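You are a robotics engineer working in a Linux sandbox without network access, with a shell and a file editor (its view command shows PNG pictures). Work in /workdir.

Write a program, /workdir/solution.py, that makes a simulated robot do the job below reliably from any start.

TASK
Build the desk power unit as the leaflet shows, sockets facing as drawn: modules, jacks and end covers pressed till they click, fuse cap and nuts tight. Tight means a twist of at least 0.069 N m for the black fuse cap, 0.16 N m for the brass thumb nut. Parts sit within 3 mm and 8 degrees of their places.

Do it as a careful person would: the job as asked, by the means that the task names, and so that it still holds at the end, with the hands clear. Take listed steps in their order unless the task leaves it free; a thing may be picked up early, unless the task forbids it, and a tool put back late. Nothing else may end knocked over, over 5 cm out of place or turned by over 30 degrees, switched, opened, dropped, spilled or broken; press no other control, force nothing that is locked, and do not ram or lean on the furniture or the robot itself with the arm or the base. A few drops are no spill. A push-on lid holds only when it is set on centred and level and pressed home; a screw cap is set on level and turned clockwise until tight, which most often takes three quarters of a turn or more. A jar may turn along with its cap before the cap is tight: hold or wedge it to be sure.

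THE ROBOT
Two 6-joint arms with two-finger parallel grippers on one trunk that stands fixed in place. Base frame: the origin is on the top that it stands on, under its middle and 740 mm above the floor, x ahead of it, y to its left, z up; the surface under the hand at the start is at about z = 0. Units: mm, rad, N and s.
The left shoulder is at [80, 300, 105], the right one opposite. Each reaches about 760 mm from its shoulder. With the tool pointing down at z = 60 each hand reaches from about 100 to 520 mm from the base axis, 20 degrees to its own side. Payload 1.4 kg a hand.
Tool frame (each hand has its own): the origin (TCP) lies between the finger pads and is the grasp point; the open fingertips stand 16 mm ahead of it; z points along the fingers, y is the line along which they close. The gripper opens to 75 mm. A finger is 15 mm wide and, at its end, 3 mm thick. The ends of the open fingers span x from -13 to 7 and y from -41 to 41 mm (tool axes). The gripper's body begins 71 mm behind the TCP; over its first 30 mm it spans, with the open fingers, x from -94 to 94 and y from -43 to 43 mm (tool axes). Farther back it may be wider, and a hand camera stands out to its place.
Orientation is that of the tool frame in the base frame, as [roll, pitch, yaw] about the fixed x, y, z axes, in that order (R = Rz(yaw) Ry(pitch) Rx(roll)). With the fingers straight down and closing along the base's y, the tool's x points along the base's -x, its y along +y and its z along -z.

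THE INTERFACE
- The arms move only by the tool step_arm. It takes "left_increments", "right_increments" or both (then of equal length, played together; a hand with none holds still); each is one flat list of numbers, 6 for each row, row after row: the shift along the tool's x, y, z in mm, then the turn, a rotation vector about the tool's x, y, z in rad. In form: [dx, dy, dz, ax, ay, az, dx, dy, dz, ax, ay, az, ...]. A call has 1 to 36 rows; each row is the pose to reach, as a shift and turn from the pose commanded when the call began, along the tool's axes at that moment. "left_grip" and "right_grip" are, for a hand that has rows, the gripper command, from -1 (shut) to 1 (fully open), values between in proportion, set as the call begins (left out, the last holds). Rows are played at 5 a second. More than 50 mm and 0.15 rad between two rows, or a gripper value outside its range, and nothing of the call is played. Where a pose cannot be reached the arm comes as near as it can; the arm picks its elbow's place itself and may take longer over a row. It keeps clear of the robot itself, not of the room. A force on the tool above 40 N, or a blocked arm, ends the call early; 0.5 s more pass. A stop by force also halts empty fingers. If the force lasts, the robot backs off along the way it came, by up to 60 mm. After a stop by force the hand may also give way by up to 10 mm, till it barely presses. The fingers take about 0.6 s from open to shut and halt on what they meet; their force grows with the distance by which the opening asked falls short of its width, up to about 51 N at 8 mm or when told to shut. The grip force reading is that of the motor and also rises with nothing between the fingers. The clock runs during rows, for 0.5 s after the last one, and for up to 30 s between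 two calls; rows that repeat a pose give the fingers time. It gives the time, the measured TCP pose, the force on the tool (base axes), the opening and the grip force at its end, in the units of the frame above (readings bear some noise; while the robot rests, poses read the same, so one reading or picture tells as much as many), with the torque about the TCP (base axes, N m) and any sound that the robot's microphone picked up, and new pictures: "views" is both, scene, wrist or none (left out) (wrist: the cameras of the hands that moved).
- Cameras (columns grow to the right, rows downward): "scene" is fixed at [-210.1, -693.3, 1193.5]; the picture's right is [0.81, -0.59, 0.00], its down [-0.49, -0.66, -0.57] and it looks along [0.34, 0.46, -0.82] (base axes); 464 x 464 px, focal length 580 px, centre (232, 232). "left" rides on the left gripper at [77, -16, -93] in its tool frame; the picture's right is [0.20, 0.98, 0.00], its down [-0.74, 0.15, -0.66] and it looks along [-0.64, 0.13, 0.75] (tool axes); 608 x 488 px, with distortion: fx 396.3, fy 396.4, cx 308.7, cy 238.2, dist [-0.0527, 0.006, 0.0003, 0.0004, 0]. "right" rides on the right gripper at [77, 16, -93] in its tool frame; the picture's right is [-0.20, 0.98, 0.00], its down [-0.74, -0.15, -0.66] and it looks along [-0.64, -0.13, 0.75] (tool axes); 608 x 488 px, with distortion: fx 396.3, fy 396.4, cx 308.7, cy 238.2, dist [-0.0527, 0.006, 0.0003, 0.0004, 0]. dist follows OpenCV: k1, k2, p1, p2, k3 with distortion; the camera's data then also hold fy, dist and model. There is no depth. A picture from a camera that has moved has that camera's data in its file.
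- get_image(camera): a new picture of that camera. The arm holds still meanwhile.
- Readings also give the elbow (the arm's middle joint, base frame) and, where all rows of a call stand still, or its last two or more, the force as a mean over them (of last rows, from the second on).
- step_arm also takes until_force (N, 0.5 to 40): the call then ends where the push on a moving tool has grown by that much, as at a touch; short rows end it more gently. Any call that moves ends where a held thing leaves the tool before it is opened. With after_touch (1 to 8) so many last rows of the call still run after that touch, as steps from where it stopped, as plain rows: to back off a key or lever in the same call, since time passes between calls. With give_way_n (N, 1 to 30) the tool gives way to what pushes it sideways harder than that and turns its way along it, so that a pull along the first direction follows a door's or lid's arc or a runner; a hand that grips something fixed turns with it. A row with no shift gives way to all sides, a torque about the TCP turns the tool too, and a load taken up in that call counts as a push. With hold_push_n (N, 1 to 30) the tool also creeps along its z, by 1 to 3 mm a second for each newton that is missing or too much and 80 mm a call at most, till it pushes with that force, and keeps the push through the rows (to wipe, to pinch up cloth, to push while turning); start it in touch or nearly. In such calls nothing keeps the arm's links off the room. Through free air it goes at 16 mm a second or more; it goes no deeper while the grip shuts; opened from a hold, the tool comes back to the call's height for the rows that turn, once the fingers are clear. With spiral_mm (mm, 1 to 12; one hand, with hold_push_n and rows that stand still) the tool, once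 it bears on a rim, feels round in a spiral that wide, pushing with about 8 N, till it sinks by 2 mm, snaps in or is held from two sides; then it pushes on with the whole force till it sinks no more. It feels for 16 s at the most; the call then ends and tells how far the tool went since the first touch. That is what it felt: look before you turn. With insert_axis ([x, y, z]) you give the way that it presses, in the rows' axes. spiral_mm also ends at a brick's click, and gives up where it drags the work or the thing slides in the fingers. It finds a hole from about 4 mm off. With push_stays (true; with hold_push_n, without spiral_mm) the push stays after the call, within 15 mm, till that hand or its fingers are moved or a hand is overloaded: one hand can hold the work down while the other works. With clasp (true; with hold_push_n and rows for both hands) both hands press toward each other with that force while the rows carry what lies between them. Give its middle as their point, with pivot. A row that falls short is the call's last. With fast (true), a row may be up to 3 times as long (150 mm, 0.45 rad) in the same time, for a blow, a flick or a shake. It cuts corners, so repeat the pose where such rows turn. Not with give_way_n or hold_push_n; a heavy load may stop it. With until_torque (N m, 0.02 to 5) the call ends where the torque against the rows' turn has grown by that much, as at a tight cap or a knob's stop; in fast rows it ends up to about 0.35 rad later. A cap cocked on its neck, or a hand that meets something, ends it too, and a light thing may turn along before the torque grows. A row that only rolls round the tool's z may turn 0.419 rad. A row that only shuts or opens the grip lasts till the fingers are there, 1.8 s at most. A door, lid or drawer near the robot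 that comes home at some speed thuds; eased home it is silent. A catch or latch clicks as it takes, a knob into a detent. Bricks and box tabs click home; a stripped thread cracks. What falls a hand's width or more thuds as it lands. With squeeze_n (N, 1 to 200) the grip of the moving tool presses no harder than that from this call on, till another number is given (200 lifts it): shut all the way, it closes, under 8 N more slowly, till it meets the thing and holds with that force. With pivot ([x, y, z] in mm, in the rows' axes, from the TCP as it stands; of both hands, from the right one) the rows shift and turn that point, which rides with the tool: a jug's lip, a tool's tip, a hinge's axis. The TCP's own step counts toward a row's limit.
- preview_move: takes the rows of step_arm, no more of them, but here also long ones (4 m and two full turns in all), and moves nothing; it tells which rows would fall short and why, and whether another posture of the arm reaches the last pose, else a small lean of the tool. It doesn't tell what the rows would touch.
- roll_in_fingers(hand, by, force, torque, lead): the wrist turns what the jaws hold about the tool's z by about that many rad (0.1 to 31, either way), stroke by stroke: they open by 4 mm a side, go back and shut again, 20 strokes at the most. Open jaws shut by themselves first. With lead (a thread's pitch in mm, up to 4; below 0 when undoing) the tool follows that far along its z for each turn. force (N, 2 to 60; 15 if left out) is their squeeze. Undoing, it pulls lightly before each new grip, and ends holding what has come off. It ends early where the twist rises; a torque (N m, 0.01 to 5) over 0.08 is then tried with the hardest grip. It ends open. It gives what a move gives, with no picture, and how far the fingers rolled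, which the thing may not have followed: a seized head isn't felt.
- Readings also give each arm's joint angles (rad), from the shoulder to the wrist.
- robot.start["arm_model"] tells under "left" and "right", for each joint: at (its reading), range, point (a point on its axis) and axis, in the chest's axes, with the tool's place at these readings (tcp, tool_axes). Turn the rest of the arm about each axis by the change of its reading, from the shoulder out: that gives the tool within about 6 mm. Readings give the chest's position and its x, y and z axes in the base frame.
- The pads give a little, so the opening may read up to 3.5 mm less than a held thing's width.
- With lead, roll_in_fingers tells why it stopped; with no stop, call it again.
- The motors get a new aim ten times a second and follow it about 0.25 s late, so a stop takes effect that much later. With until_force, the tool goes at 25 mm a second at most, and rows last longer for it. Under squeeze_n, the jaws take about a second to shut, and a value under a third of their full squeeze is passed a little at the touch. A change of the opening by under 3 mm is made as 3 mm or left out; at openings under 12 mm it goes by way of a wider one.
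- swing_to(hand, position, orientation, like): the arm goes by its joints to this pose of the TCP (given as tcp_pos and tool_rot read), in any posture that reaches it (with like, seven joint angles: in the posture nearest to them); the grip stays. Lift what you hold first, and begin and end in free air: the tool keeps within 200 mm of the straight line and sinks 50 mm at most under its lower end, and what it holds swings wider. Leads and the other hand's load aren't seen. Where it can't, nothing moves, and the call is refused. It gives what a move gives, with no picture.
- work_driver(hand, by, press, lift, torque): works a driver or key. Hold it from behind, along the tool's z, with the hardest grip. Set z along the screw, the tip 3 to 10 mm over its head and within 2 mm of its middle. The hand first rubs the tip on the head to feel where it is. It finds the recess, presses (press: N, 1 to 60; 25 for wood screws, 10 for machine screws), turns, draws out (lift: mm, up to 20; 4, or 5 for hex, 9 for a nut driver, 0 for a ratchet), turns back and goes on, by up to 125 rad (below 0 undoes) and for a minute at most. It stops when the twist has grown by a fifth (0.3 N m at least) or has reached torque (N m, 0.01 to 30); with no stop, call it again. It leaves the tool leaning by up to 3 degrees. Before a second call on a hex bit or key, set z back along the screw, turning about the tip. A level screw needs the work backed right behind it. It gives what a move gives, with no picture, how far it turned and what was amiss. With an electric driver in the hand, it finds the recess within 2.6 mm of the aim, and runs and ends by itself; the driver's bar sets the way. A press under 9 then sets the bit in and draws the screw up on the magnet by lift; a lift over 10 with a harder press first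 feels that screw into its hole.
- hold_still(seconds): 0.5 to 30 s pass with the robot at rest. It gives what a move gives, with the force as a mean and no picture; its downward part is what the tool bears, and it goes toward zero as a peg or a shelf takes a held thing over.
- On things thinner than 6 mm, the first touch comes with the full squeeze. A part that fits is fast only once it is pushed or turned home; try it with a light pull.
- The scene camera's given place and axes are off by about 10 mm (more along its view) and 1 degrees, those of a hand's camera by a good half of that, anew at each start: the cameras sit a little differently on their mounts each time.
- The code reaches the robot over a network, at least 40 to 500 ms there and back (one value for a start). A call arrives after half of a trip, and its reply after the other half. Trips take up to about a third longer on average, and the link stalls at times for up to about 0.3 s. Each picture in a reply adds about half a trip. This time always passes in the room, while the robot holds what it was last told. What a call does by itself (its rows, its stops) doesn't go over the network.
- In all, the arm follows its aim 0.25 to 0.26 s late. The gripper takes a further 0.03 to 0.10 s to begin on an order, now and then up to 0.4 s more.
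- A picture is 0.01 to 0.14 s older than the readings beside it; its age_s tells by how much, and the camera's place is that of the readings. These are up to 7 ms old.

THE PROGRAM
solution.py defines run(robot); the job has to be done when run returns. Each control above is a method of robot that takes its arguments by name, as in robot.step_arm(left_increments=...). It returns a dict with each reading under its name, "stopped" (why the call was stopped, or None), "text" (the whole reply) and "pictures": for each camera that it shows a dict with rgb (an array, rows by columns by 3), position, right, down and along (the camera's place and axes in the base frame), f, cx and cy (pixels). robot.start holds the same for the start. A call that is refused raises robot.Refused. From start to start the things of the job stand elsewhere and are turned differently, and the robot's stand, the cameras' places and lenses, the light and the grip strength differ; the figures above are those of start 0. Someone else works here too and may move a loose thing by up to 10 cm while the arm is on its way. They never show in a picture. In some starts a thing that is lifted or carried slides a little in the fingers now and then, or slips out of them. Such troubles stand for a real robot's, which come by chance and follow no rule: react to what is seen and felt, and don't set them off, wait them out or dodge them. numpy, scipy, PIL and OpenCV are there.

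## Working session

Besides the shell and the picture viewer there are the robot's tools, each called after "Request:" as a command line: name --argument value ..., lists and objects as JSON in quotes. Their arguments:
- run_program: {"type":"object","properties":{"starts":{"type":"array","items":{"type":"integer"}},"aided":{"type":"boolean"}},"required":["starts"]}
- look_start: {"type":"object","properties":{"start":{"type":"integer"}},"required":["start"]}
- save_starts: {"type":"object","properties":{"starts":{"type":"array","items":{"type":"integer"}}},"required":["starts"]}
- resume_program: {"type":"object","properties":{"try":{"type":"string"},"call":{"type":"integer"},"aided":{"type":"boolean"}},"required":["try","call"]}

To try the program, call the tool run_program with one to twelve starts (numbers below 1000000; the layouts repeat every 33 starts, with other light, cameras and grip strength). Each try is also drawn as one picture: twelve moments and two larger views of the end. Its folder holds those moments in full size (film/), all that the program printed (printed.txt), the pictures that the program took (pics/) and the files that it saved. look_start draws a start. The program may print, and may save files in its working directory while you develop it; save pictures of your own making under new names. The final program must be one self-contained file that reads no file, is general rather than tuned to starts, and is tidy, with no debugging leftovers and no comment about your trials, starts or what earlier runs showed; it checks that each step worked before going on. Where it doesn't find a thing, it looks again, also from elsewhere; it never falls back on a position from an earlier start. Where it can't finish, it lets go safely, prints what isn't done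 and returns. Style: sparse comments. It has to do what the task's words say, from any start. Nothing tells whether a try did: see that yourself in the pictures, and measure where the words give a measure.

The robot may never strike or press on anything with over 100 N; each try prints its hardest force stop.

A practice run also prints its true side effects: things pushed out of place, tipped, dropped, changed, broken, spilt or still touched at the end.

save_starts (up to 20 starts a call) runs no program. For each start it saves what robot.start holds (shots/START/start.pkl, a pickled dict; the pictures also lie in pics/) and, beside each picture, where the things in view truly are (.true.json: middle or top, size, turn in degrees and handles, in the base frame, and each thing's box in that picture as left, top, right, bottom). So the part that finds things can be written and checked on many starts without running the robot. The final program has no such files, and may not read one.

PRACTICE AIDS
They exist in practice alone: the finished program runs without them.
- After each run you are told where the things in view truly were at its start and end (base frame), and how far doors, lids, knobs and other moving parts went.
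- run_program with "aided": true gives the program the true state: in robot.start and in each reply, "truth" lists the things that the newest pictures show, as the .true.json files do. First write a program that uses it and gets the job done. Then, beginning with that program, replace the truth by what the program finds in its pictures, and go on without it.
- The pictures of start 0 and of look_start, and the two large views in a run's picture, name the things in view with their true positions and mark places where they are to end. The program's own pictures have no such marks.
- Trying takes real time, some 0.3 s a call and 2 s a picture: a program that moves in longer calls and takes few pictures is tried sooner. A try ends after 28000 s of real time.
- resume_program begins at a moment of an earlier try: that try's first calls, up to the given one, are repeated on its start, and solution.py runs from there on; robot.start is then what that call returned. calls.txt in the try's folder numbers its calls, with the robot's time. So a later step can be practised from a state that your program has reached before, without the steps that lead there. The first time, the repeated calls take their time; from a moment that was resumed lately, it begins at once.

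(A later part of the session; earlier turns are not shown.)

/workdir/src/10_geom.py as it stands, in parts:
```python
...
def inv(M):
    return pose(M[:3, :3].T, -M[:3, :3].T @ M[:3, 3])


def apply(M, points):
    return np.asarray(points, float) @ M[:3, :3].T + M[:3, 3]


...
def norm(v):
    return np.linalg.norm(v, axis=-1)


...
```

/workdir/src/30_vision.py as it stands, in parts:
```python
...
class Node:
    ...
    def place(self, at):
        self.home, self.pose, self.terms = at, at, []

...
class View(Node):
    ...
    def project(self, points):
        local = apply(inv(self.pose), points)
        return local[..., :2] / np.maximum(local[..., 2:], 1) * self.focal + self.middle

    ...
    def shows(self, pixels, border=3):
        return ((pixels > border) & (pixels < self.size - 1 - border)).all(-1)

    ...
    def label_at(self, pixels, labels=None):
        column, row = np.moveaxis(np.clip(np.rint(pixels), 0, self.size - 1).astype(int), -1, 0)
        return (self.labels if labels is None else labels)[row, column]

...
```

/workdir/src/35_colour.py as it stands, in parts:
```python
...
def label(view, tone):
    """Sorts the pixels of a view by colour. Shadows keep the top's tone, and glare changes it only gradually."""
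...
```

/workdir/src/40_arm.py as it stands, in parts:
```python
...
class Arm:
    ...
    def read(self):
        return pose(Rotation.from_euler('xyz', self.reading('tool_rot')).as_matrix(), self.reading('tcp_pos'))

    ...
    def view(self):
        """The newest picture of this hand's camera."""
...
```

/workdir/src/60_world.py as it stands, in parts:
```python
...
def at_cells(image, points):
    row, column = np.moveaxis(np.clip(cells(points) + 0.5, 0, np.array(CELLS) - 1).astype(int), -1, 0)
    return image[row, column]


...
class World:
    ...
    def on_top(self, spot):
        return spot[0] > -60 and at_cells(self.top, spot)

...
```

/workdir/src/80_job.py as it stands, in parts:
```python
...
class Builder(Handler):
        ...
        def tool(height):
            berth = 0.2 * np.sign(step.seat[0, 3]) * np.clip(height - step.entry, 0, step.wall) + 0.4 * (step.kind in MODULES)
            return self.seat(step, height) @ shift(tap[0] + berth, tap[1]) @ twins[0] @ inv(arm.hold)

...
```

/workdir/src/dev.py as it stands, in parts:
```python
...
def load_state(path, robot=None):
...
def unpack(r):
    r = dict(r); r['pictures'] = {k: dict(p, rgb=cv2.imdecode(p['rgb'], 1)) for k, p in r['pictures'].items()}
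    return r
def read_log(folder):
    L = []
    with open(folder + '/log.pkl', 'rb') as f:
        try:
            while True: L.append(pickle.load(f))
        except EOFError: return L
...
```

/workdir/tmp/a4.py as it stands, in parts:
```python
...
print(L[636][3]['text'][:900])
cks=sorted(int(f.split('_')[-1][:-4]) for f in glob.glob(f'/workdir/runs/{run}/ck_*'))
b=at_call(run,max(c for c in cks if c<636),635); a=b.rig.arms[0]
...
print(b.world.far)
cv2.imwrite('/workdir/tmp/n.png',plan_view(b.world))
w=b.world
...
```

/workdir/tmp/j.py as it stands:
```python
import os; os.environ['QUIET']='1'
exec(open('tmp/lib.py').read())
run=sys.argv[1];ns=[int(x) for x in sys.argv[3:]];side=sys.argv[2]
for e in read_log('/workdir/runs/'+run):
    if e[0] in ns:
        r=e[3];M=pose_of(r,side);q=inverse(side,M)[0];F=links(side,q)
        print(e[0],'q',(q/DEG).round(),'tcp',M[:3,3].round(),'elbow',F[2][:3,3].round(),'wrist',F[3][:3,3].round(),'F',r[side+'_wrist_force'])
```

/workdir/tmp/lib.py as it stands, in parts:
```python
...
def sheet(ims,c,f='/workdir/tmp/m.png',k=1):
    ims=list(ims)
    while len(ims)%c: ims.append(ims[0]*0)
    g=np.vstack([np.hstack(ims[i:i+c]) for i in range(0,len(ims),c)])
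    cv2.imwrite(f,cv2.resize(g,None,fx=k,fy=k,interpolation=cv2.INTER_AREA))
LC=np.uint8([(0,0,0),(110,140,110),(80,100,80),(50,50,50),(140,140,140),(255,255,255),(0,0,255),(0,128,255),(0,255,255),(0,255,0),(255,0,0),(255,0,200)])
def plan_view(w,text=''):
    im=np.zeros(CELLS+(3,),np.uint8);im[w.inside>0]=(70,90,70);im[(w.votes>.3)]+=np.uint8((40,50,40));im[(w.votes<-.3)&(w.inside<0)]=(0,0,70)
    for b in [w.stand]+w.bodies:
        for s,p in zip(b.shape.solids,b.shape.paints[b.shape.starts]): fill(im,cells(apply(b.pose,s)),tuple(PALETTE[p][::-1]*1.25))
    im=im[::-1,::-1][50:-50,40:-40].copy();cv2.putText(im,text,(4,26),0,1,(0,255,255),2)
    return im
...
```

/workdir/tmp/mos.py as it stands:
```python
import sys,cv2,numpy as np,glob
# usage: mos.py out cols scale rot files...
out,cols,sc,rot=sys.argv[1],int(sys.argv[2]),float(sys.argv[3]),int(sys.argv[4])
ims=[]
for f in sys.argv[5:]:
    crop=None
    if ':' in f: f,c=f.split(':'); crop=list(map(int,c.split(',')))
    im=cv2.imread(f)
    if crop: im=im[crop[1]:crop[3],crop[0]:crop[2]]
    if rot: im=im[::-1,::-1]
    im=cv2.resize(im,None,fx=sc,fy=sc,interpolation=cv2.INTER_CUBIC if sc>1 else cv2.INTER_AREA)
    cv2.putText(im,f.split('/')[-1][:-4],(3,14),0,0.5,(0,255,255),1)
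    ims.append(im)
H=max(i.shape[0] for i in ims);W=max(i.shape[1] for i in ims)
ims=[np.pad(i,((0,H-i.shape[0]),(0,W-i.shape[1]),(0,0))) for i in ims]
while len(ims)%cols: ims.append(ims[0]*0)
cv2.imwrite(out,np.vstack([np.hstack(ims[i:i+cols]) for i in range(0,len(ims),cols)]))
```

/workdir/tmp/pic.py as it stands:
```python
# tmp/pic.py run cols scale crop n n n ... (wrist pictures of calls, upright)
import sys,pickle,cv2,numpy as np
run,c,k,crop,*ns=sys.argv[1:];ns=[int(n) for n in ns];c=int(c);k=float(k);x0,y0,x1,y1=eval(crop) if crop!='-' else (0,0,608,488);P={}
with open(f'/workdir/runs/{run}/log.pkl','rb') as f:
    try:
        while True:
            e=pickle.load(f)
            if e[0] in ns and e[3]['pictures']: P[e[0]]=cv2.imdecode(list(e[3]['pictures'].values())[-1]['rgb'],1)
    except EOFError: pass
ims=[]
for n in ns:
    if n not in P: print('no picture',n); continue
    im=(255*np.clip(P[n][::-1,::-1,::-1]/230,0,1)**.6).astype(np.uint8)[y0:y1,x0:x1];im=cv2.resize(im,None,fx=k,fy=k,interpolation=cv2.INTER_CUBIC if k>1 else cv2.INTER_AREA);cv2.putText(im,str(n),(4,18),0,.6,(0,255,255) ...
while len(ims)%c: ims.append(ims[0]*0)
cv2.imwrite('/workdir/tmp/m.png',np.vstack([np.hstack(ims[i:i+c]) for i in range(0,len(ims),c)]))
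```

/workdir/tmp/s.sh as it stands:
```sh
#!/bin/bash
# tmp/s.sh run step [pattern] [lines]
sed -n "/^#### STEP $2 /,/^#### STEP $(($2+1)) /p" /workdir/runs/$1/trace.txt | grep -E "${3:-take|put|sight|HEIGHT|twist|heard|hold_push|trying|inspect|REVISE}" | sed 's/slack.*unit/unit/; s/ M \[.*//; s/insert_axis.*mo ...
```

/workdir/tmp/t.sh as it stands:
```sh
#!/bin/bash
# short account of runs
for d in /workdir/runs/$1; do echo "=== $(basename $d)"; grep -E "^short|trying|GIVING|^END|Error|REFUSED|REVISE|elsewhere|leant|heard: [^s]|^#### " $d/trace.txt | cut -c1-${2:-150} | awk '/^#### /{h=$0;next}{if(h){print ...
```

Request:
run_program --starts '[265,267,270,275,277,279,283,285]'

```text
start 265: the program ran to its end; ended at 2146 s after 716 calls; force stops 0; side effects: none; picture: runs/030_start265/film.png
truly, at the start (base frame, mm): fascia frame middle [401.0, 157.0, 9.0], turned -94.0 degrees; black switch module middle [220.0, 154.0, 11.0], turned 168.0 degrees; white socket module middle [188.0, 544.0, 20.0], turned -52.0 degrees; white socket module middle [397.0, 443.0, 20.0], turned -9.0 degrees; white socket module middle [311.0, 426.0, 20.0], turned -111.0 degrees; red socket module middle [487.0, 244.0, 20.0], turned -175.0 degrees; grey charger module middle [235.0, 620.0, 11.0], turned 163.0 degrees; black data module middle [86.0, -96.0, 20.0], turned 75.0 degrees; blue number module middle [489.0, -232.0, 11.0], turned 68.0 degrees; blue data jack middle [380.0, -267.0, 7.0], turned -100.0 degrees; green data jack middle [186.0, 37.0, 7.0], turned -42.0 degrees; orange data jack middle [298.0, -180.0, 7.0], turned -61.0 degrees; purple data jack middle [548.0, -148.0, 7.0], turned -20.0 degrees; black fuse cap middle [127.0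, 46.0, 10.0], turned -74.0 degrees; brass thumb nut middle [398.0, -183.0, 7.0], turned -127.0 degrees; black end cover middle [393.0, 522.0, 20.0], turned -113.0 degrees
truly, at the end (base frame, mm): fascia frame middle [284.0, 149.0, 37.0], turned 90.0 degrees; black switch module middle [284.0, 317.0, 28.0], turned 89.0 degrees; yellow fuse module middle [284.0, 295.0, 29.0], turned 89.0 degrees; white socket module middle [284.0, 216.0, 26.0], turned -90.0 degrees; white socket module middle [284.0, 171.0, 26.0], turned -90.0 degrees; white socket module middle [284.0, 261.0, 26.0], turned -90.0 degrees; red socket module middle [284.0, 126.0, 26.0], turned -90.0 degrees; grey charger module middle [284.0, 92.0, 26.0], turned 89.0 degrees; black data module middle [284.0, 36.0, 26.0], turned -90.0 degrees; blue number module middle [284.0, -20.0, 26.0], turned -89.0 degrees; blue data jack middle [284.0, 68.0, 42.0], turned 89.0 degrees; green data jack middle [284.0, 47.0, 42.0], turned 90.0 degrees; orange data jack middle [284.0, 26.0, 42.0], turned 90.0 degrees; purple data jack middle [284.0, 5.0, 42.0], turned -91.0 degrees; black fuse cap middle [284.0, 295.0, 56.0], turned 122.0 degrees; black end cover middle [283.0, -75.0, 26.0], turned -90.0 degrees

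start 267: the program ran to its end; ended at 2220 s after 713 calls; force stops 0; side effects: none; picture: runs/030_start267/film.png
truly, at the start (base frame, mm): cartridge fuse middle [537.0, -167.0, 21.0], turned -92.0 degrees; fascia frame middle [385.0, 60.0, 9.0], turned 88.0 degrees; black switch module middle [477.0, 169.0, 11.0], turned 136.0 degrees; yellow fuse module middle [203.0, 347.0, 23.0], turned -61.0 degrees; white socket module middle [146.0, 438.0, 20.0], turned -118.0 degrees; white socket module middle [363.0, 327.0, 20.0], turned -14.0 degrees; white socket module middle [340.0, 482.0, 20.0], turned -67.0 degrees; red socket module middle [530.0, 367.0, 20.0], turned -19.0 degrees; grey charger module middle [339.0, 597.0, 11.0], turned 116.0 degrees; black data module middle [320.0, -356.0, 20.0], turned 2.0 degrees; blue data jack middle [584.0, -263.0, 7.0], turned -150.0 degrees; green data jack middle [206.0, -197.0, 7.0], turned -109.0 degrees; orange data jack middle [468.0, -61.0, 7.0], turned -8.0 degrees; purple data jack middle [144.0, 73.0, 7.0], turned -16.0 degrees; black fuse cap middle [241.0, -263.0, 10.0], turned -135.0 degrees; brass thumb nut middle [411.0, -241.0, 7.0], turned -6.0 degrees
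truly, at the end (base frame, mm): fascia frame middle [385.0, 60.0, 9.0], turned 88.0 degrees; black switch module middle [284.0, 267.0, 28.0], turned 90.0 degrees; white socket module middle [284.0, 210.0, 26.0], turned -90.0 degrees; white socket module middle [284.0, 166.0, 26.0], turned -90.0 degrees; white socket module middle [284.0, 121.0, 26.0], turned -90.0 degrees; red socket module middle [284.0, 76.0, 26.0], turned -91.0 degrees; grey charger module middle [284.0, 42.0, 26.0], turned -90.0 degrees; black data module middle [284.0, -15.0, 26.0], turned -90.0 degrees; blue number module middle [284.0, -71.0, 26.0], turned -90.0 degrees; purple data jack middle [284.0, -46.0, 42.0], turned -90.0 degrees; black fuse cap middle [284.0, 243.0, 60.0], turned -69.0 degrees; brass thumb nut middle [411.0, -241.0, 7.0], turned -6.0 degrees; black end cover middle [313.0, 392.0, 20.0], turned -62.0 degrees; brass thumb nut middle [466.0, -384.0, 7.0], turned -38.0 degrees; black end cover middle [451.0, 516.0, 20.0], turned -72.0 degrees; power unit housing middle [284.0, 98.0, 27.0], turned -90.0 degrees

start 270: the program ran to its end; ended at 3049 s after 963 calls; force stops 0; side effects: none; picture: runs/030_start270/film.png
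truly, at the start (base frame, mm): cartridge fuse middle [359.0, -367.0, 21.0], turned -116.0 degrees; fascia frame middle [342.0, 26.0, 9.0], turned 87.0 degrees; black switch module middle [425.0, 160.0, 11.0], turned 95.0 degrees; yellow fuse module middle [431.0, 425.0, 11.0], turned 156.0 degrees; white socket module middle [199.0, 436.0, 20.0], turned -96.0 degrees; white socket module middle [197.0, 295.0, 20.0], turned -88.0 degrees; white socket module middle [272.0, 291.0, 20.0], turned -97.0 degrees; red socket module middle [140.0, 68.0, 20.0], turned 46.0 degrees; grey charger module middle [307.0, 511.0, 11.0], turned 60.0 degrees; black data module middle [213.0, -333.0, 20.0], turned 18.0 degrees; blue number module middle [97.0, -27.0, 11.0], turned -166.0 degrees; blue data jack middle [439.0, -126.0, 7.0], turned 12.0 degrees; green data jack middle [371.0, -238.0, 7.0], turned 53.0 degrees; orange data jack middle [378.0, -290.0, 7.0], turned 121.0 degrees; purple data jack middle [477.0, -448.0, 7.0], turned -42.0 degrees; black fuse cap middle [355.0, -503.0, 10.0], turned -150.0 degrees
truly, at the end (base frame, mm): fascia frame middle [233.0, -2.0, 37.0], turned 90.0 degrees; black switch module middle [233.0, 167.0, 28.0], turned -91.0 degrees; yellow fuse module middle [233.0, 145.0, 29.0], turned 89.0 degrees; white socket module middle [233.0, 66.0, 26.0], turned -90.0 degrees; white socket module middle [233.0, 111.0, 26.0], turned -90.0 degrees; white socket module middle [233.0, 21.0, 26.0], turned -90.0 degrees; red socket module middle [233.0, -24.0, 26.0], turned -90.0 degrees; grey charger module middle [233.0, -58.0, 26.0], turned -90.0 degrees; blue number module middle [233.0, -170.0, 26.0], turned 90.0 degrees; black fuse cap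 middle [233.0, 145.0, 56.0], turned -69.0 degrees; brass thumb nut middle [233.0, 196.0, 52.0], turned 3.0 degrees; black end cover middle [453.0, 277.0, 9.0], turned 60.0 degrees; brass thumb nut middle [585.0, -281.0, 7.0], turned -92.0 degrees; black end cover middle [396.0, 522.0, 9.0], turned -161.0 degrees; drilled wooden block middle [359.0, -367.0, 8.0], turned -116.0 degrees; power unit housing middle [233.0, -2.0, 27.0], turned -90.0 degrees

start 275: the program ran to its end; ended at 2232 s after 775 calls; force stops 0; side effects: none; picture: runs/030_start275/film.png
truly, at the start (base frame, mm): cartridge fuse middle [423.0, -176.0, 21.0], turned -93.0 degrees; fascia frame middle [379.0, 162.0, 9.0], turned -88.0 degrees; black switch module middle [182.0, 231.0, 11.0], turned -127.0 degrees; yellow fuse module middle [245.0, 518.0, 23.0], turned -102.0 degrees; white socket module middle [188.0, 445.0, 20.0], turned -125.0 degrees; white socket module middle [371.0, 426.0, 20.0], turned -74.0 degrees; white socket module middle [298.0, 433.0, 20.0], turned -89.0 degrees; red socket module middle [555.0, 457.0, 20.0], turned 127.0 degrees; grey charger module middle [334.0, 549.0, 11.0], turned -65.0 degrees; black data module middle [209.0, -192.0, 20.0], turned -52.0 degrees; blue number module middle [302.0, -279.0, 11.0], turned -104.0 degrees; blue data jack middle [70.0, 91.0, 7.0], turned -47.0 degrees; green data jack middle [476.0, -202.0, 7.0], turned -179.0 degrees; orange data jack middle [464.0, 37.0, 7.0], turned -38.0 degrees; purple data jack middle [513.0, -145.0, 7.0], turned -148.0 degrees; black fuse cap middle [404.0, -245.0, 10.0], turned 79.0 degrees
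truly, at the end (base frame, mm): fascia frame middle [284.0, 147.0, 37.0], turned -90.0 degrees; black switch module middle [285.0, 317.0, 28.0], turned 90.0 degrees; yellow fuse module middle [285.0, 294.0, 29.0], turned 88.0 degrees; white socket module middle [284.0, 216.0, 26.0], turned -91.0 degrees; white socket module middle [284.0, 171.0, 26.0], turned -91.0 degrees; white socket module middle [284.0, 261.0, 26.0], turned -91.0 degrees; red socket module middle [284.0, 126.0, 26.0], turned -91.0 degrees; grey charger module middle [284.0, 92.0, 26.0], turned 89.0 degrees; black data module middle [283.0, 35.0, 26.0], turned -90.0 degrees; blue number module middle [283.0, -21.0, 26.0], turned -90.0 degrees; blue data jack middle [284.0, 67.0, 42.0], turned 90.0 degrees; green data jack middle [284.0, 46.0, 42.0], turned 88.0 degrees; orange data jack middle [283.0, 25.0, 42.0], turned 89.0 degrees; purple data jack middle [283.0, 4.0, 42.0], turned 91.0 degrees; brass thumb nut middle [285.0, 346.0, 52.0], turned 176.0 degrees; black end cover middle [283.0, -75.0, 26.0], turned -90.0 degrees

start 277: the program ran to its end; ended at 2345 s after 797 calls; force stops 0; side effects: none; picture: runs/030_start277/film.png
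truly, at the start (base frame, mm): cartridge fuse middle [502.0, -371.0, 21.0], turned -97.0 degrees; fascia frame middle [189.0, 35.0, 9.0], turned -92.0 degrees; black switch module middle [417.0, -50.0, 11.0], turned -154.0 degrees; yellow fuse module middle [190.0, 358.0, 11.0], turned 68.0 degrees; white socket module middle [302.0, 399.0, 20.0], turned -104.0 degrees; white socket module middle [327.0, 240.0, 20.0], turned -57.0 degrees; white socket module middle [288.0, 320.0, 20.0], turned -99.0 degrees; red socket module middle [458.0, 229.0, 20.0], turned -2.0 degrees; grey charger module middle [380.0, 388.0, 11.0], turned -2.0 degrees; black data module middle [429.0, -236.0, 20.0], turned 63.0 degrees; blue number module middle [467.0, -524.0, 11.0], turned 24.0 degrees; blue data jack middle [174.0, -368.0, 7.0], turned -17.0 degrees; green data jack middle [195.0, -210.0, 7.0], turned -144.0 degrees; orange data jack middle [392.0, -331.0, 7.0], turned -99.0 degrees; purple data jack middle [354.0, -509.0, 7.0], turned -76.0 degrees; black fuse cap middle [231.0, -439.0, 10.0], turned -56.0 degrees
truly, at the end (base frame, mm): fascia frame middle [284.0, -53.0, 37.0], turned -90.0 degrees; white socket module middle [284.0, -30.0, 26.0], turned -91.0 degrees; red socket module middle [284.0, -75.0, 26.0], turned -91.0 degrees; grey charger module middle [284.0, -109.0, 26.0], turned -90.0 degrees; black data module middle [283.0, -165.0, 26.0], turned -90.0 degrees; blue number module middle [283.0, -221.0, 26.0], turned 90.0 degrees; blue data jack middle [284.0, -134.0, 42.0], turned 92.0 degrees; green data jack middle [284.0, -155.0, 42.0], turned -90.0 degrees; orange data jack middle [283.0, -176.0, 42.0], turned 90.0 degrees; purple data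 jack middle [283.0, -197.0, 42.0], turned 88.0 degrees; black end cover middle [283.0, -275.0, 26.0], turned 90.0 degrees; brass thumb nut middle [283.0, -250.0, 52.0], turned 88.0 degrees; black end cover middle [284.0, 171.0, 26.0], turned -91.0 degrees; power unit housing middle [284.0, -52.0, 27.0], turned -90.0 degrees; drilled wooden block middle [502.0, -371.0, 8.0], turned -97.0 degrees; green plug middle [310.0, -698.0, 6.0], turned -90.0 degrees

start 279: the program ran to its end; ended at 740 s after 274 calls; force stops 0; side effects: none; picture: runs/030_start279/film.png
truly, at the start (base frame, mm): cartridge fuse middle [394.0, -322.0, 21.0], turned -93.0 degrees; fascia frame middle [369.0, 75.0, 9.0], turned -90.0 degrees; black switch module middle [472.0, 192.0, 11.0], turned 15.0 degrees; yellow fuse module middle [162.0, 370.0, 23.0], turned -60.0 degrees; white socket module middle [153.0, 443.0, 20.0], turned -127.0 degrees; white socket module middle [288.0, 336.0, 20.0], turned -87.0 degrees; white socket module middle [262.0, 486.0, 20.0], turned -122.0 degrees; red socket module middle [547.0, 335.0, 20.0], turned 105.0 degrees; grey charger module middle [361.0, 445.0, 20.0], turned -68.0 degrees; black data module middle [210.0, -250.0, 20.0], turned 33.0 degrees; blue number module middle [208.0, -453.0, 11.0], turned 99.0 degrees; blue data jack middle [377.0, -178.0, 7.0], turned 174.0 degrees; green data jack middle [452.0, -206.0, 7.0], turned 113.0 degrees; orange data jack middle [437.0, -102.0, 7.0], turned -29.0 degrees; purple data jack middle [523.0, -402.0, 7.0], turned -179.0 degrees; black fuse cap middle [221.0, -338.0, 10.0], turned 138.0 degrees
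truly, at the end (base frame, mm):

start 283: the program ran to its end; ended at 2020 s after 760 calls; force stops 0; side effects: none; picture: runs/030_start283/film.png
truly, at the start (base frame, mm): cartridge fuse middle [442.0, -303.0, 21.0], turned -120.0 degrees; fascia frame middle [368.0, -134.0, 9.0], turned -90.0 degrees; black switch module middle [176.0, 37.0, 11.0], turned -175.0 degrees; yellow fuse module middle [270.0, 248.0, 23.0], turned -121.0 degrees; white socket module middle [240.0, 330.0, 20.0], turned -95.0 degrees; white socket module middle [353.0, 277.0, 20.0], turned -104.0 degrees; red socket module middle [438.0, 174.0, 20.0], turned 22.0 degrees; grey charger module middle [475.0, 419.0, 11.0], turned -41.0 degrees; black data module middle [244.0, -466.0, 20.0], turned -72.0 degrees; blue number module middle [344.0, -498.0, 11.0], turned -59.0 degrees; blue data jack middle [337.0, -424.0, 7.0], turned -23.0 degrees; green data jack middle [486.0, -82.0, 7.0], turned 85.0 degrees; orange data jack middle [340.0, -644.0, 7.0], turned 113.0 degrees; purple data jack middle [476.0, -176.0, 7.0], turned -120.0 degrees; black fuse cap middle [468.0, -461.0, 10.0], turned 119.0 degrees; black end cover middle [527.0, 264.0, 20.0], turned -90.0 degrees
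truly, at the end (base frame, mm): fascia frame middle [284.0, -101.0, 37.0], turned -90.0 degrees; yellow fuse module middle [284.0, 44.0, 29.0], turned -91.0 degrees; white socket module middle [284.0, -34.0, 26.0], turned -90.0 degrees; white socket module middle [284.0, 11.0, 26.0], turned -90.0 degrees; white socket module middle [284.0, -79.0, 26.0], turned -90.0 degrees; red socket module middle [284.0, -124.0, 26.0], turned -90.0 degrees; grey charger module middle [284.0, -158.0, 26.0], turned -89.0 degrees; black data module middle [284.0, -214.0, 26.0], turned -90.0 degrees; blue number module middle [284.0, -271.0, 26.0], turned 90.0 degrees; blue data jack middle [284.0, -182.0, 42.0], turned -89.0 degrees; green data jack middle [284.0, -203.0, 42.0], turned 91.0 degrees; orange data jack middle [284.0, -224.0, 42.0], turned 89.0 degrees; purple data jack middle [284.0, -245.0, 42.0], turned 92.0 degrees; black fuse cap middle [284.0, 44.0, 56.0], turned -14.0 degrees; brass thumb nut middle [284.0, 96.0, 52.0], turned 66.0 degrees; black end cover middle [284.0, -325.0, 26.0], turned -89.0 degrees

start 285: the program ran to its end; ended at 1980 s after 670 calls; force stops 0; side effects: none; picture: runs/030_start285/film.png
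truly, at the start (base frame, mm): cartridge fuse middle [437.0, -325.0, 21.0], turned -85.0 degrees; fascia frame middle [385.0, -60.0, 9.0], turned -91.0 degrees; yellow fuse module middle [174.0, 312.0, 23.0], turned -84.0 degrees; white socket module middle [237.0, 359.0, 20.0], turned -96.0 degrees; white socket module middle [381.0, 245.0, 20.0], turned 133.0 degrees; white socket module middle [327.0, 325.0, 20.0], turned -80.0 degrees; red socket module middle [461.0, 219.0, 20.0], turned -43.0 degrees; grey charger module middle [552.0, 346.0, 11.0], turned -11.0 degrees; black data module middle [126.0, -74.0, 20.0], turned -112.0 degrees; blue number module middle [243.0, -359.0, 11.0], turned 70.0 degrees; green data jack middle [242.0, -437.0, 7.0], turned 57.0 degrees; orange data jack middle [537.0, -525.0, 7.0], turned -149.0 degrees; purple data jack middle [458.0, -216.0, 7.0], turned 136.0 degrees; black fuse cap middle [513.0, -356.0, 10.0], turned 159.0 degrees; brass thumb nut middle [268.0, -550.0, 7.0], turned -57.0 degrees; black end cover middle [477.0, 288.0, 20.0], turned -79.0 degrees
truly, at the end (base frame, mm): fascia frame middle [284.0, -51.0, 37.0], turned -90.0 degrees; black switch module middle [285.0, 117.0, 28.0], turned 90.0 degrees; yellow fuse module middle [285.0, 94.0, 29.0], turned -91.0 degrees; white socket module middle [285.0, 16.0, 26.0], turned -90.0 degrees; white socket module middle [285.0, 61.0, 26.0], turned -90.0 degrees; red socket module middle [285.0, -74.0, 26.0], turned -90.0 degrees; grey charger module middle [285.0, -108.0, 26.0], turned 91.0 degrees; black data module middle [285.0, -165.0, 26.0], turned -90.0 degrees; blue number module middle [285.0, -221.0, 26.0], turned 90.0 degrees; blue data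 jack middle [285.0, -133.0, 42.0], turned -90.0 degrees; green data jack middle [285.0, -154.0, 42.0], turned 90.0 degrees; orange data jack middle [285.0, -175.0, 42.0], turned 90.0 degrees; purple data jack middle [285.0, -196.0, 42.0], turned 90.0 degrees; black fuse cap middle [285.0, 94.0, 56.0], turned -126.0 degrees; brass thumb nut middle [285.0, 146.0, 52.0], turned 21.0 degrees; black end cover middle [285.0, 171.0, 26.0], turned -90.0 degrees
```

```bash
cd /workdir && tmp/t.sh '030*' 130 | grep -v REVISE | awk '/^#### /{h=$0;next}{if(h&&$0!~/^(END|===)/){print h};h="";print}' | head -120
```

```text
=== 030_start265
short []
END built 20 t=2146.1
=== 030_start267
short []
#### STEP 4 white socket
trying again: the white socket is not in the fingers as it should be
#### STEP 14 fuse cap
trying again: the fuse cap hangs askew
trying again: stopped in row 34 (left hand): the held thing left the tool; the commanded pose is now the measured one
trying again: the fuse cap is nowhere to be seen
      4 trying again: the fuse cap is nowhere to be seen
      4 trying again: the fuse cap is nowhere to be seen
GIVING UP the fuse cap is nowhere to be seen
END built 14 t=2220.4
=== 030_start270
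short [('thumb nut', 1)]
#### STEP 2 white socket
trying again: stopped in row 7 (left hand): the held thing left the tool; the commanded pose is now the measured one
#### STEP 3 white socket
trying again: stopped in row 6 (left hand): the held thing left the tool; the commanded pose is now the measured one
#### STEP 17 thumb nut
trying again: the thumb nut is nowhere to be seen
      7 trying again: the thumb nut is nowhere to be seen
      3 trying again: the thumb nut is nowhere to be seen
GIVING UP the thumb nut is nowhere to be seen
END built 17 t=3048.8
=== 030_start275
short []
#### STEP 0 switch module
trying again: stopped in row 6 (left hand): the held thing left the tool; the commanded pose is now the measured one
#### STEP 14 fuse cap
      3 trying again: the fuse cap hangs askew
END built 20 t=2231.8
=== 030_start277
short [('fuse cap', -1)]
#### STEP 12 purple jack
      2 trying again: the right hand fell short
END built 20 t=2345.1
=== 030_start279
short []
#### STEP 5 red socket
trying again: stopped in row 15 (left hand): the arm was blocked; the commanded pose is now the measured one
#### STEP 8 number module
   [224] heard: thud | stopped in row 25 (right hand): the held thing left the tool; the commanded pose is now the measured one
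trying again: stopped in row 25 (right hand): the held thing left the tool; the commanded pose is now the measured one
     10 trying again: the left hand fell short
GIVING UP the left hand fell short
END built 8 t=739.7
=== 030_start283
short []
#### STEP 12 purple jack
trying again: the right hand fell short
#### STEP 14 fuse cap
trying again: the fuse cap hangs askew
#### STEP 15 fascia frame
trying again: the fascia frame does not go in
END built 20 t=2019.5
=== 030_start285
short []
END built 20 t=1980.0
```

```bash
cd /workdir && tmp/s.sh 030_start267 14 'take|put|sight|HEIGHT|heard|trying|inspect|travel|glide|stopped|twist|load|wait' 62 140; echo; tmp/s.sh 030_start275 14 'take|put|sight|HEIGHT|heard|trying|inspect|stopped|twist|load' 40 140
```

```text
 take fuse cap at [ 240. -266. 10.] up 1.0 right tilt 0 w 21 cost 1.2 via [[140.0, -60.0]]
 443 travel l [259. 300. 121.] miss [-1.2 -0. 0.5]
 444 travel r [ 239. -266. 66.] miss [-1.2 -0.1 -0.5]
 444 inspect fuse cap True [ 0.01 0.02 0. 0. 0. -2.96] fuse cap 1.19
 445 glide [ 240. -262.8 25.8] miss [-0.2 2. 1.2] [0.1 0.1 0.2] F [1.8, 0.6, 0.8]
 446 glide [ 240.4 -263.4 24.6] miss [0.1 1.4 0. ] [0.1 0.1 0. ] F [-2.3, -0.3, -1.1]
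 447 glide [ 240.2 -264.3 24.4] miss [-0. 0.5 -0.2] [0.1 0.1 0. ] F [0.3, -0.2, -0.6]
 448 wait (5, 0) {'squeeze_n': 30} moved [ 0.3 -0.1 -0. ] gap 20.2 27.7 F [0.6, 0.3, -1.2]
 449 glide [ 239.6 -264.3 69. ] miss [-0.8 0.1 -0.4] [-0. 0. -0.1] F [0.4, -0.6, -0.9]
 449 load gap -0.7 sup 0.95 moved [-0.5 -0.3 -0.2 0. 0.05 0.02]
 put [140. -60. 0.] up 1.0 tipped 0 tilt 0
 450 travel r [141. -59. 64.] miss [ 1.3 0.3 -0.5]
 450 load gap -0.7 sup 0.97 moved [-0.06 0.02 -0.05 0.02 -0. 0.01]
 451 glide [139.2 -59.8 25.5] miss [-0.3 -0.3 1. ] [-0.1 -0.3 -0.2] F [0.5, 0.7, 2.1]
 453 glide [138.7 -61.1 69. ] miss [-0. -1.3 -1.1] [-0.1 0. -0.1] F [0.1, 0.3, -0.6]
 take fuse cap at [140. -60. 10.] up 1.0 left tilt 0 w 21 cost 0.1 via []
 454 travel r [ 259. -299. 119.] miss [-0.9 0.5 -0.8]
 455 travel l [138. -60. 65.] miss [-1.6 0.6 -1.7]
 455 inspect fuse cap True [ 0.02 -0. 0. 0. 0. -0.3 ] fuse cap 1.2
 456 glide [142.9 -60.5 25.8] miss [1.1 0.1 1.2] [-0.2 0.2 0.5] F [-0.2, -0.4, 1.0]
 457 glide [142.6 -60.6 25.2] miss [0.8 0.1 0.6] [ 0. -0.3 0.1] F [-0.6, 2.8, 0.1]
 458 wait (5, 0) {'squeeze_n': 30} moved [0.1 0.4 0. ] gap 20.2 27.9 F [0.6, -2.3, 2.5]
 459 glide [143.8 -61.3 69.7] miss [ 1.1 -1.1 -0.5] [ 0. 0. -0.] F [-1.0, 0.4, -1.9]
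 459 load gap -0.7 sup 0.97 moved [0.29 0.62 0.09 0.01 0.05 0.01]
 460 travel l [280. 246. 92.] miss [-1. -0.1 -1.5]
 460 load gap -0.7 sup 0.83 moved [ 0.05 -0.01 0.01 -0.07 -179.94 -0.04]
 460 sight [ 0.1 2.4 40.2] tilt [ 0.3 -0.1]
trying again: the fuse cap hangs askew
 462 glide [280.4 244.3 111.1] miss [ 0.8 -0.9 -0.1] [-0. -0.1 -0. ] F [-0.7, 0.4, -1.0]
 463 wait () {'views': 'wrist'} moved [ 0. -0. 0.1] gap 20.2 27.3 F [0.1, 0.2, -2.5]
 463 load gap -0.7 sup 0.71 moved [ 0.67 -0.14 0.27 0.05 179.76 0.04]
 464 travel l [282. 246. 95.] miss [0.9 0.6 1.2]
 464 load gap -0.7 sup 0.89 moved [-0.52 0.13 -0.2 -0. 0.14 0.01]
 464 sight [ 0.7 0.3 23.7] tilt [-0.2 -0. ]
 465 glide [281.6 246.2 80.9] miss [-0. 1. 0.4] [-0. 0.2 -0.1] F [-0.3, -0.1, -1.0]
 465 load gap -0.7 sup 0.85 moved [-0.05 0.01 -0.03 0.03 0.12 0. ]
 465 sight [ 0.9 -0. 9.6] tilt [ 0.2 -0.3]
 466 glide [281.6 245.7 80.2] miss [-0.3 0.4 1.2] [-0.3 0.4 -0. ] F [2.0, 0.6, 0.4]
 467 glide [282.1 244.9 79.4] miss [ 0.3 -0.3 0.5] [ 0.1 0.2 -0.1] F [1.1, 1.3, 0.1]
 468 glide [281.7 245.6 78.7] miss [-0.1 0.3 -0.3] [-0.1 -0.2 0. ] F [1.1, -0.7, 0.7]
 469 glide [281.5 246. 76.2] miss [-0.3 0.7 1.7] [-0.2 -0.2 0. ] F [0.7, 0.0, 6.2]
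 470 wait () {'views': 'wrist'} moved [-0. -0.1 -0. ] gap 20.2 27.7 F [0.7, -0.6, 6.5]
 470 load gap -0.7 sup 0.92 moved [ 0. -0.02 -0.03 -0.03 0.13 0.01]
 470 sight [1. 0.1 5.4] tilt [0.4 0.3]
 [471] stopped in row 34 (left hand): the held thing left the tool; the commanded pose is now the measured one
trying again: stopped in row 34 (left hand): the held thing left the tool; the commanded pose is now the measured one
 473 glide [278.5 255. 102. ] miss [ 0.6 -1.3 -0.5] [-0.2 -0.3 -0. ] F [0.5, 0.2, -1.8]
 474 travel l [305. 385. 138.] miss [ 1.2 -1.5 -2.2]
 475 travel l [347. 445. 113.] miss [-2. 0.1 1.3]
 476 travel l [360. 232. 200.] miss [ 1.3 0.4 -1.4]
 477 travel l [372. 445. 224.] miss [0.8 0. 0.2]
 478 travel l [374. 300. 164.] miss [0.3 0.6 1.7]
 479 travel l [371. 414. 132.] miss [ 1.9 -1.4 -1.3]
 480 travel l [266. 272. 147.] miss [-1.3 1.8 1.1]
 481 travel r [ 429. -214. 152.] miss [-0.6 -1.3 -0.7]
 482 travel l [276. 50. 142.] miss [ 0.9 -0.3 1.7]
 483 travel l [329. 449. 173.] miss [ 2.1 -0.1 2.7]
 484 travel l [406. 461. 182.] miss [-0.1 -1.7 -0.7]
 485 travel r [ 307. -219. 198.] miss [0.1 1.8 1.4]
 486 travel l [353. 341. 200.] miss [-3. 2. -0.7]
 487 travel r [302. -28. 138.] miss [ 2.2 0.1 -3.3]
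 488 travel l [387. 320. 164.] miss [ 3.1 -0.1 -1.5]

 take fuse cap at [ 405. -246. 10.] up 1.0 right tilt 0 w 21 cost 1.2 via [[140.0, -60.0]]
 437 inspect fuse cap True [0.01 0.01 0. 0. 0. 2.37] fuse cap 1.18
 440 load gap -0.7 sup 0.95 moved [-0.87 -0.6 -0.3 0.01 0.06 -0. ]
 put [140. -60. 0.] up 1.0 tipped 0 tilt 0
 441 load gap -0.7 sup 0.97 moved [-0.13 0.01 -0.03 0.03 0.05 -0. ]
 take fuse cap at [139. -59. 10.] up 1.0 left tilt 0 w 21 cost 0.1 via []
 446 inspect fuse cap True [ 0. -0.01 0. 0. 0. 0.01] fuse cap 1.16
 449 load gap -0.7 sup 0.97 moved [-0.07 0.54 -0.03 0.03 0.03 0.01]
 450 load gap -0.7 sup 0.93 moved [ 0.01 -0.02 -0.02 0.03 0.05 0. ]
 450 sight [-2. -1.4 23.8] tilt [-0.2 0.2]
 451 load gap -0.7 sup 0.92 moved [ 0.02 0.03 -0.01 0.42 -179.95 -0.2 ]
 451 sight [-1.4 -0.2 29.4] tilt [ 0.2 -0.1]
trying again: the fuse cap hangs askew
 454 load gap -0.7 sup 0.70 moved [ 0.64 -0.18 0.3 -0.08 -0.3 0. ]
 put [120. 540. 20.] up -1.0 tipped 0 tilt 0
 455 load gap -0.7 sup 0.80 moved [ 0.09 -0.02 0.09 -0.44 179.77 -0.06]
 456 load gap -0.7 sup 0.91 moved [ -0.69 0.18 -0.28 0.45 -179.87 -0.02]
 456 sight [-4.3 -0.8 43. ] tilt [ 0.2 -0.2]
trying again: the fuse cap hangs askew
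 459 load gap -0.7 sup 0.72 moved [ 0.58 -0.17 0.26 -0.09 -0.25 0.01]
 put [120. 540. 20.] up -1.0 tipped 0 tilt 0
 460 load gap -0.7 sup 0.79 moved [ 0.06 0.04 0.08 -0.48 179.81 -0.03]
 461 load gap -0.7 sup 0.87 moved [ 0.37 -0.19 0.22 -0.02 0.02 -0.01]
 461 sight [-1.8 -1.1 22.7] tilt [-0.1 0.4]
 462 load gap -0.7 sup 0.88 moved [ 0.08 0.04 0.09 0.42 -179.92 -0.04]
 462 sight [-0.1 -0.2 29. ] tilt [ 0.3 -0.2]
trying again: the fuse cap hangs askew
 take fuse cap at [139. -58. 10.] up 1.0 left tilt 0 w 21 cost 0.2 via []
 470 inspect fuse cap True [-0.01 0.01 0. 0. 0. -1.38] fuse cap 1.16
 473 load gap -0.7 sup 0.95 moved [ 0.12 0.55 0.05 -0.03 -0. 0.01]
 475 load gap -0.7 sup 0.86 moved [ 0.04 -0.05 0. 0. 0. 0. ]
 475 sight [-0.6 -0.5 23.3] tilt [-0.5 0.2]
 476 load gap -0.7 sup 0.87 moved [ 0.03 0.03 -0. 0.02 0.03 0. ]
 476 sight [-0.3 0.3 9. ] tilt [-0.2 0.1]
 481 load gap -0.7 sup 0.93 moved [ 0.01 0.01 -0.01 -0.01 0.03 0.01]
 481 sight [0.2 0.1 3.7] tilt [-0.2 -0.1]
 482 twist arc 248 tq 0.10 turned -206 False
 483 load gap -0.7 sup 0.87 moved [-0.05 -0.03 -0.01 0. -0.1 -0. ]
 483 sight [-0.1 0.1 2.6] tilt [-0.2 0.8]
 485 HEIGHT fuse cap 2.3 sup 0.93 unit 0.92 [285.2 147. -89.9]
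```

```bash
cd /workdir && python3 tmp/pic.py 030_start267 4 1.5 190,170,400,380 459 460 463 470 && cp tmp/m.png tmp/m1.png && python3 tmp/pic.py 030_start275 4 1.5 190,170,400,380 450 451 454 455 && python3 -c "
import cv2,numpy as np
cv2.imwrite('tmp/m.png',np.vstack([cv2.imread('tmp/m1.png'),cv2.imread('tmp/m.png')]))"; python3 - <<'E'
exec(open('/workdir/tmp/lib.py').read())
L={e[0]:e for e in read_log('/workdir/runs/030_start267')}
for n in 470,471,472,473: print(n,L[n][3]['left_finger_gap'],L[n][3]['left_tcp_pos'],L[n][3]['left_tool_rot'],L[n][3]['left_wrist_force'],{k:v for k,v in L[n][2].items() if 'incr' not in k}, len(L[n][2]['left_increments'])//6)
E
```

```text
470 20.2 [281.0, 245.2, 74.5] [-3.107, 0.005, -1.26] [0.7, -0.6, 6.5] {'views': 'wrist'} 1
471 0.0 [275.8, 256.9, 71.2] [-3.107, 0.078, -1.256] [-0.2, 1.3, -0.4] {} 34
472 8.1 [277.1, 255.4, 71.7] [-3.107, 0.066, -1.255] [-0.5, 0.4, 0.9] {'left_grip': -0.7866666666666666} 2
473 8.1 [277.8, 254.2, 100.0] [-3.103, 0.061, -1.255] [0.5, 0.2, -1.8] {} 5
```

View /workdir/tmp/m.png

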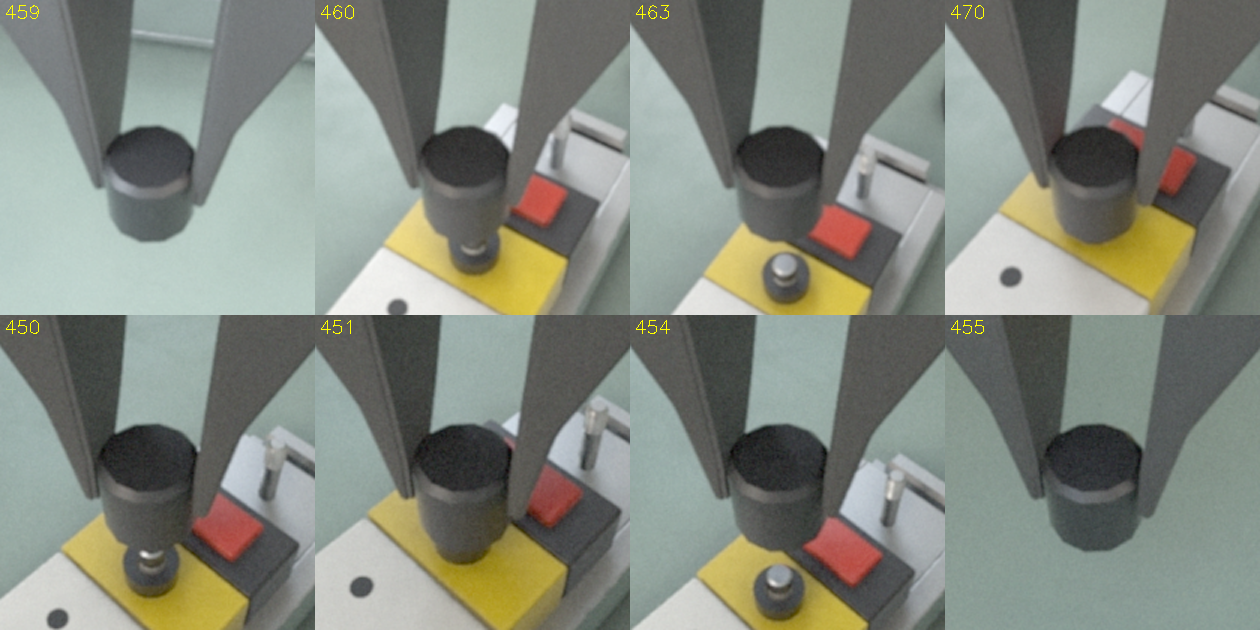

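```bash
cd /workdir && tmp/s.sh 030_start279 5 'take|put|heard|trying|inspect|travel|stopped' 8 170; python3 tmp/j.py 030_start279 left $(grep -o '\[[0-9]*\] stopped in row 15' runs/030_start279/trace.txt | grep -o '[0-9]*' | head -1); tmp/s.sh 030_start279 8 'take|put|heard|trying|inspect|travel|glide|stopped|REVISE|reach' 36 190
```

```text
 take red socket at [549. 335. 20.] up 1.0 left tilt -15 w 44 cost 1.1 via [[240.0, 400.0]]
 133 travel l [548. 334. 80.] miss [ 0.4 -1.3 0.9]
 133 inspect red socket True [-0. -0. 0. 0. 0. -0.01] red socket 1.39
 put [240. 400. 0.] up 1.0 tipped 0 tilt -15
 [140] stopped in row 15 (left hand): the arm was blocked; the commanded pose is now the measured one
trying again: stopped in row 15 (left hand): the arm was blocked; the commanded pose is now the measured one
 put [160. 80. 0.] up 1.0 tipped 0 tilt -15
 143 travel l [159. 82. 80.] miss [-1. 0.1 2.7]
140 q [ 27. -10. 125.  71. -16. -89.] tcp [235. 386.  72.] elbow [ 37. 288. 365.] wrist [258. 400. 317.] F [-1.1, -1.7, -2.2]
 take number module at [ 204. -452. 11.] up 0.1 right tilt 7 w 40 cost 3.1 via [[170.0, -163.0], [160.0, -20.0]]
 211 travel r [ 205. -451. 68.] miss [-0.7 0.2 2.6]
 211 inspect number module True [ 0. 0.01 0. 0.01 0. -0. ] number module 1.33
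 212 glide [ 207.4 -450.4 23. ] miss [1.2 0.2 0.1] [ 0. 0.2 -0.1] F [-0.6, 0.1, 1.7]
 213 glide [ 207.3 -450.3 23. ] miss [1.1 0.3 0.1] [ 0. 0.2 -0.1] F [0.3, -0.1, 1.9]
 215 glide [ 207.3 -450.5 66.3] miss [ 0.8 -0.1 -1. ] [ 0. 0. -0.1] F [0.6, 0.2, -1.7]
 put [ 170. -163. 9.] up 0.1 tipped 0 tilt 8
 216 travel r [ 181. -178. 61.] miss [-0.3 -0.1 -1.5]
 217 glide [ 181.2 -178.2 22.3] miss [ 0.2 -0.2 -0.2] [-0.1 0.1 -0.1] F [0.7, -0.3, 1.8]
 219 glide [ 181.6 -178.2 65.6] miss [ 0.3 0. -1.8] [-0. 0. -0.1] F [-0.1, 0.9, -1.1]
 take number module at [ 180. -180. 11.] up 0.1 right tilt 33 w 45 cost 1.7 via [[140.0, 80.0]]
 220 travel r [ 192. -193. 62.] miss [ 0.4 -0.6 -0.7]
 220 inspect number module True [ 0. -0. 0. -0. 0. 0.] number module 1.35
 221 glide [ 188.4 -194.9 20.3] miss [-0.2 0.2 -0.6] [-0.3 0.1 0.1] F [-0.5, 1.0, -0.4]
 223 glide [ 191.9 -192.7 64.3] miss [ 0.4 -0.4 -1.1] [-0.2 -0.1 -0. ] F [0.2, -0.8, -1.5]
 put [140. 80. 0.] up 1.0 tipped 0 tilt -53
 [224] heard: thud | stopped in row 25 (right hand): the held thing left the tool; the commanded pose is now the measured one
trying again: stopped in row 25 (right hand): the held thing left the tool; the commanded pose is now the measured one
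 226 glide [139.1 71.7 109.5] miss [-0.3 0.6 -1.1] [-0. 0. 0.1] F [0.5, -0.1, -1.3]
 227 travel r [211. 3. 176.] miss [-0.2 0. -0. ]
 228 travel r [169. -24. 168.] miss [-0.1 -0.5 0.8]
 228 REVISE +number module[30. 85. 20.]
 take number module at [30. 85. 20.] up -1.0 left tilt -38 w 22 cost 72.1 via [[220.0, 480.0], [203.0, 490.0], [160.0, 80.0]]
 229 travel r [ 260. -300. 120.] miss [0.3 0.1 0.1]
 230 travel l [36. 94. 65.] miss [ 0. 0.1 -0.2]
 230 inspect number module True [-0.01 -0. 0. 0. 0. 0.03] number module 0.83
 [231] left hand out of reach, approached as far as the arm can: row 5 (row 5: the arm would meet the robot's body; short by 8.0 mm and 0.0 rad)
trying again: the left hand fell short
 233 glide [37.3 94.3 96.4] miss [ 0.2 0. -1.8] [-0.1 0. -0.3] F [0.0, 0.0, -2.2]
 take number module at [31. 85. 20.] up -1.0 left tilt -38 w 22 cost 28.7 via [[220.0, 480.0], [203.0, 490.0], [160.0, 80.0]]
 234 travel l [36. 94. 65.] miss [-0.1 0.6 0.4]
 234 inspect number module True [ 0.02 0. 0. -0. 0. -0.05] number module 0.81
 [235] left hand out of reach, approached as far as the arm can: row 5 (row 5: the arm would meet the robot's body; short by 7.0 mm and 0.0 rad)
trying again: the left hand fell short
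 237 glide [37.3 94. 97.6] miss [-0.3 0.4 -1.3] [-0.4 -0.1 -0.7] F [-1.3, 1.0, -2.7]
 take number module at [31. 84. 20.] up -1.0 left tilt -38 w 22 cost 65.2 via [[220.0, 480.0], [203.0, 490.0], [160.0, 80.0]]
```

```bash
cd /workdir && cat > tmp/a1.py <<'E'
exec(open('/workdir/tmp/lib.py').read())
run=sys.argv[1]; P=np.array([float(x) for x in sys.argv[2].split(',')]); first,last=int(sys.argv[3]),int(sys.argv[4])
cks=sorted(int(f.split('_')[-1][:-4]) for f in glob.glob(f'/workdir/runs/{run}/ck_*'))
b=load_state(f'/workdir/runs/{run}/ck_{max([cks[0]]+[c for c in cks if c<=first])}.pkl'); w=b.world
print('on top',w.on_top(P),'inside',at_cells(w.inside,P))
ims=[]
for n,name,kw,r in read_log('/workdir/runs/'+run):
    if not first<=n<=last: continue
    for side,p in r['pictures'].items():
        if side=='scene': continue
        b.rig.reply=unpack(r); a=[a for a in b.rig.arms if a.side==side][0]; a.slack=np.zeros(6)
        eye=a.tool@a.mount; a.blind.place(eye); px=a.blind.project(P); loc=apply(inv(eye),P)
        if a.blind.shows(px) and loc[2]>0 and len(ims)<16:
            v=a.view(); label(v,a.tone)
            if v.label_at(px)>0:
                print(n,side,px.round(),round(norm(loc)),v.label_at(px))
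                im=cv2.getRectSubPix(v.rgb[...,::-1].copy(),(160,160),tuple(px)); lb=cv2.getRectSubPix(LC[v.labels],(160,160),tuple(px.round()))
                cv2.putText(im,str(n),(4,16),0,.5,(0,255,255),1); ims.append(np.vstack([im,lb]))
pv=plan_view(w); cv2.imwrite('/workdir/tmp/n.png',pv)
if ims: sheet(ims,8)
E
python3 tmp/a1.py 030_start270 585,-281,7 0 1000; python3 tmp/mos.py /workdir/tmp/m2.png 2 1 0 tmp/n.png shots/6/pics/000_scene.png
```

```text
on top 0 inside -14.0
0 right [368. 290.] 343 8
2 right [368. 290.] 343 8
7 left [498.  59.] 593 5
10 left [510. 116.] 439 5
15 right [529. 317.] 470 8
179 right [149.  95.] 398 8
199 left [575. 441.] 564 3
360 right [ 11. 200.] 317 8
363 right [ 14. 199.] 320 8
414 right [324. 212.] 499 8
450 right [ 21. 301.] 346 8
453 right [ 25. 304.] 349 8
545 left [594. 442.] 546 7
686 right [116.  94.] 368 8
688 right [433. 238.] 324 8
692 right [349. 153.] 294 8
```

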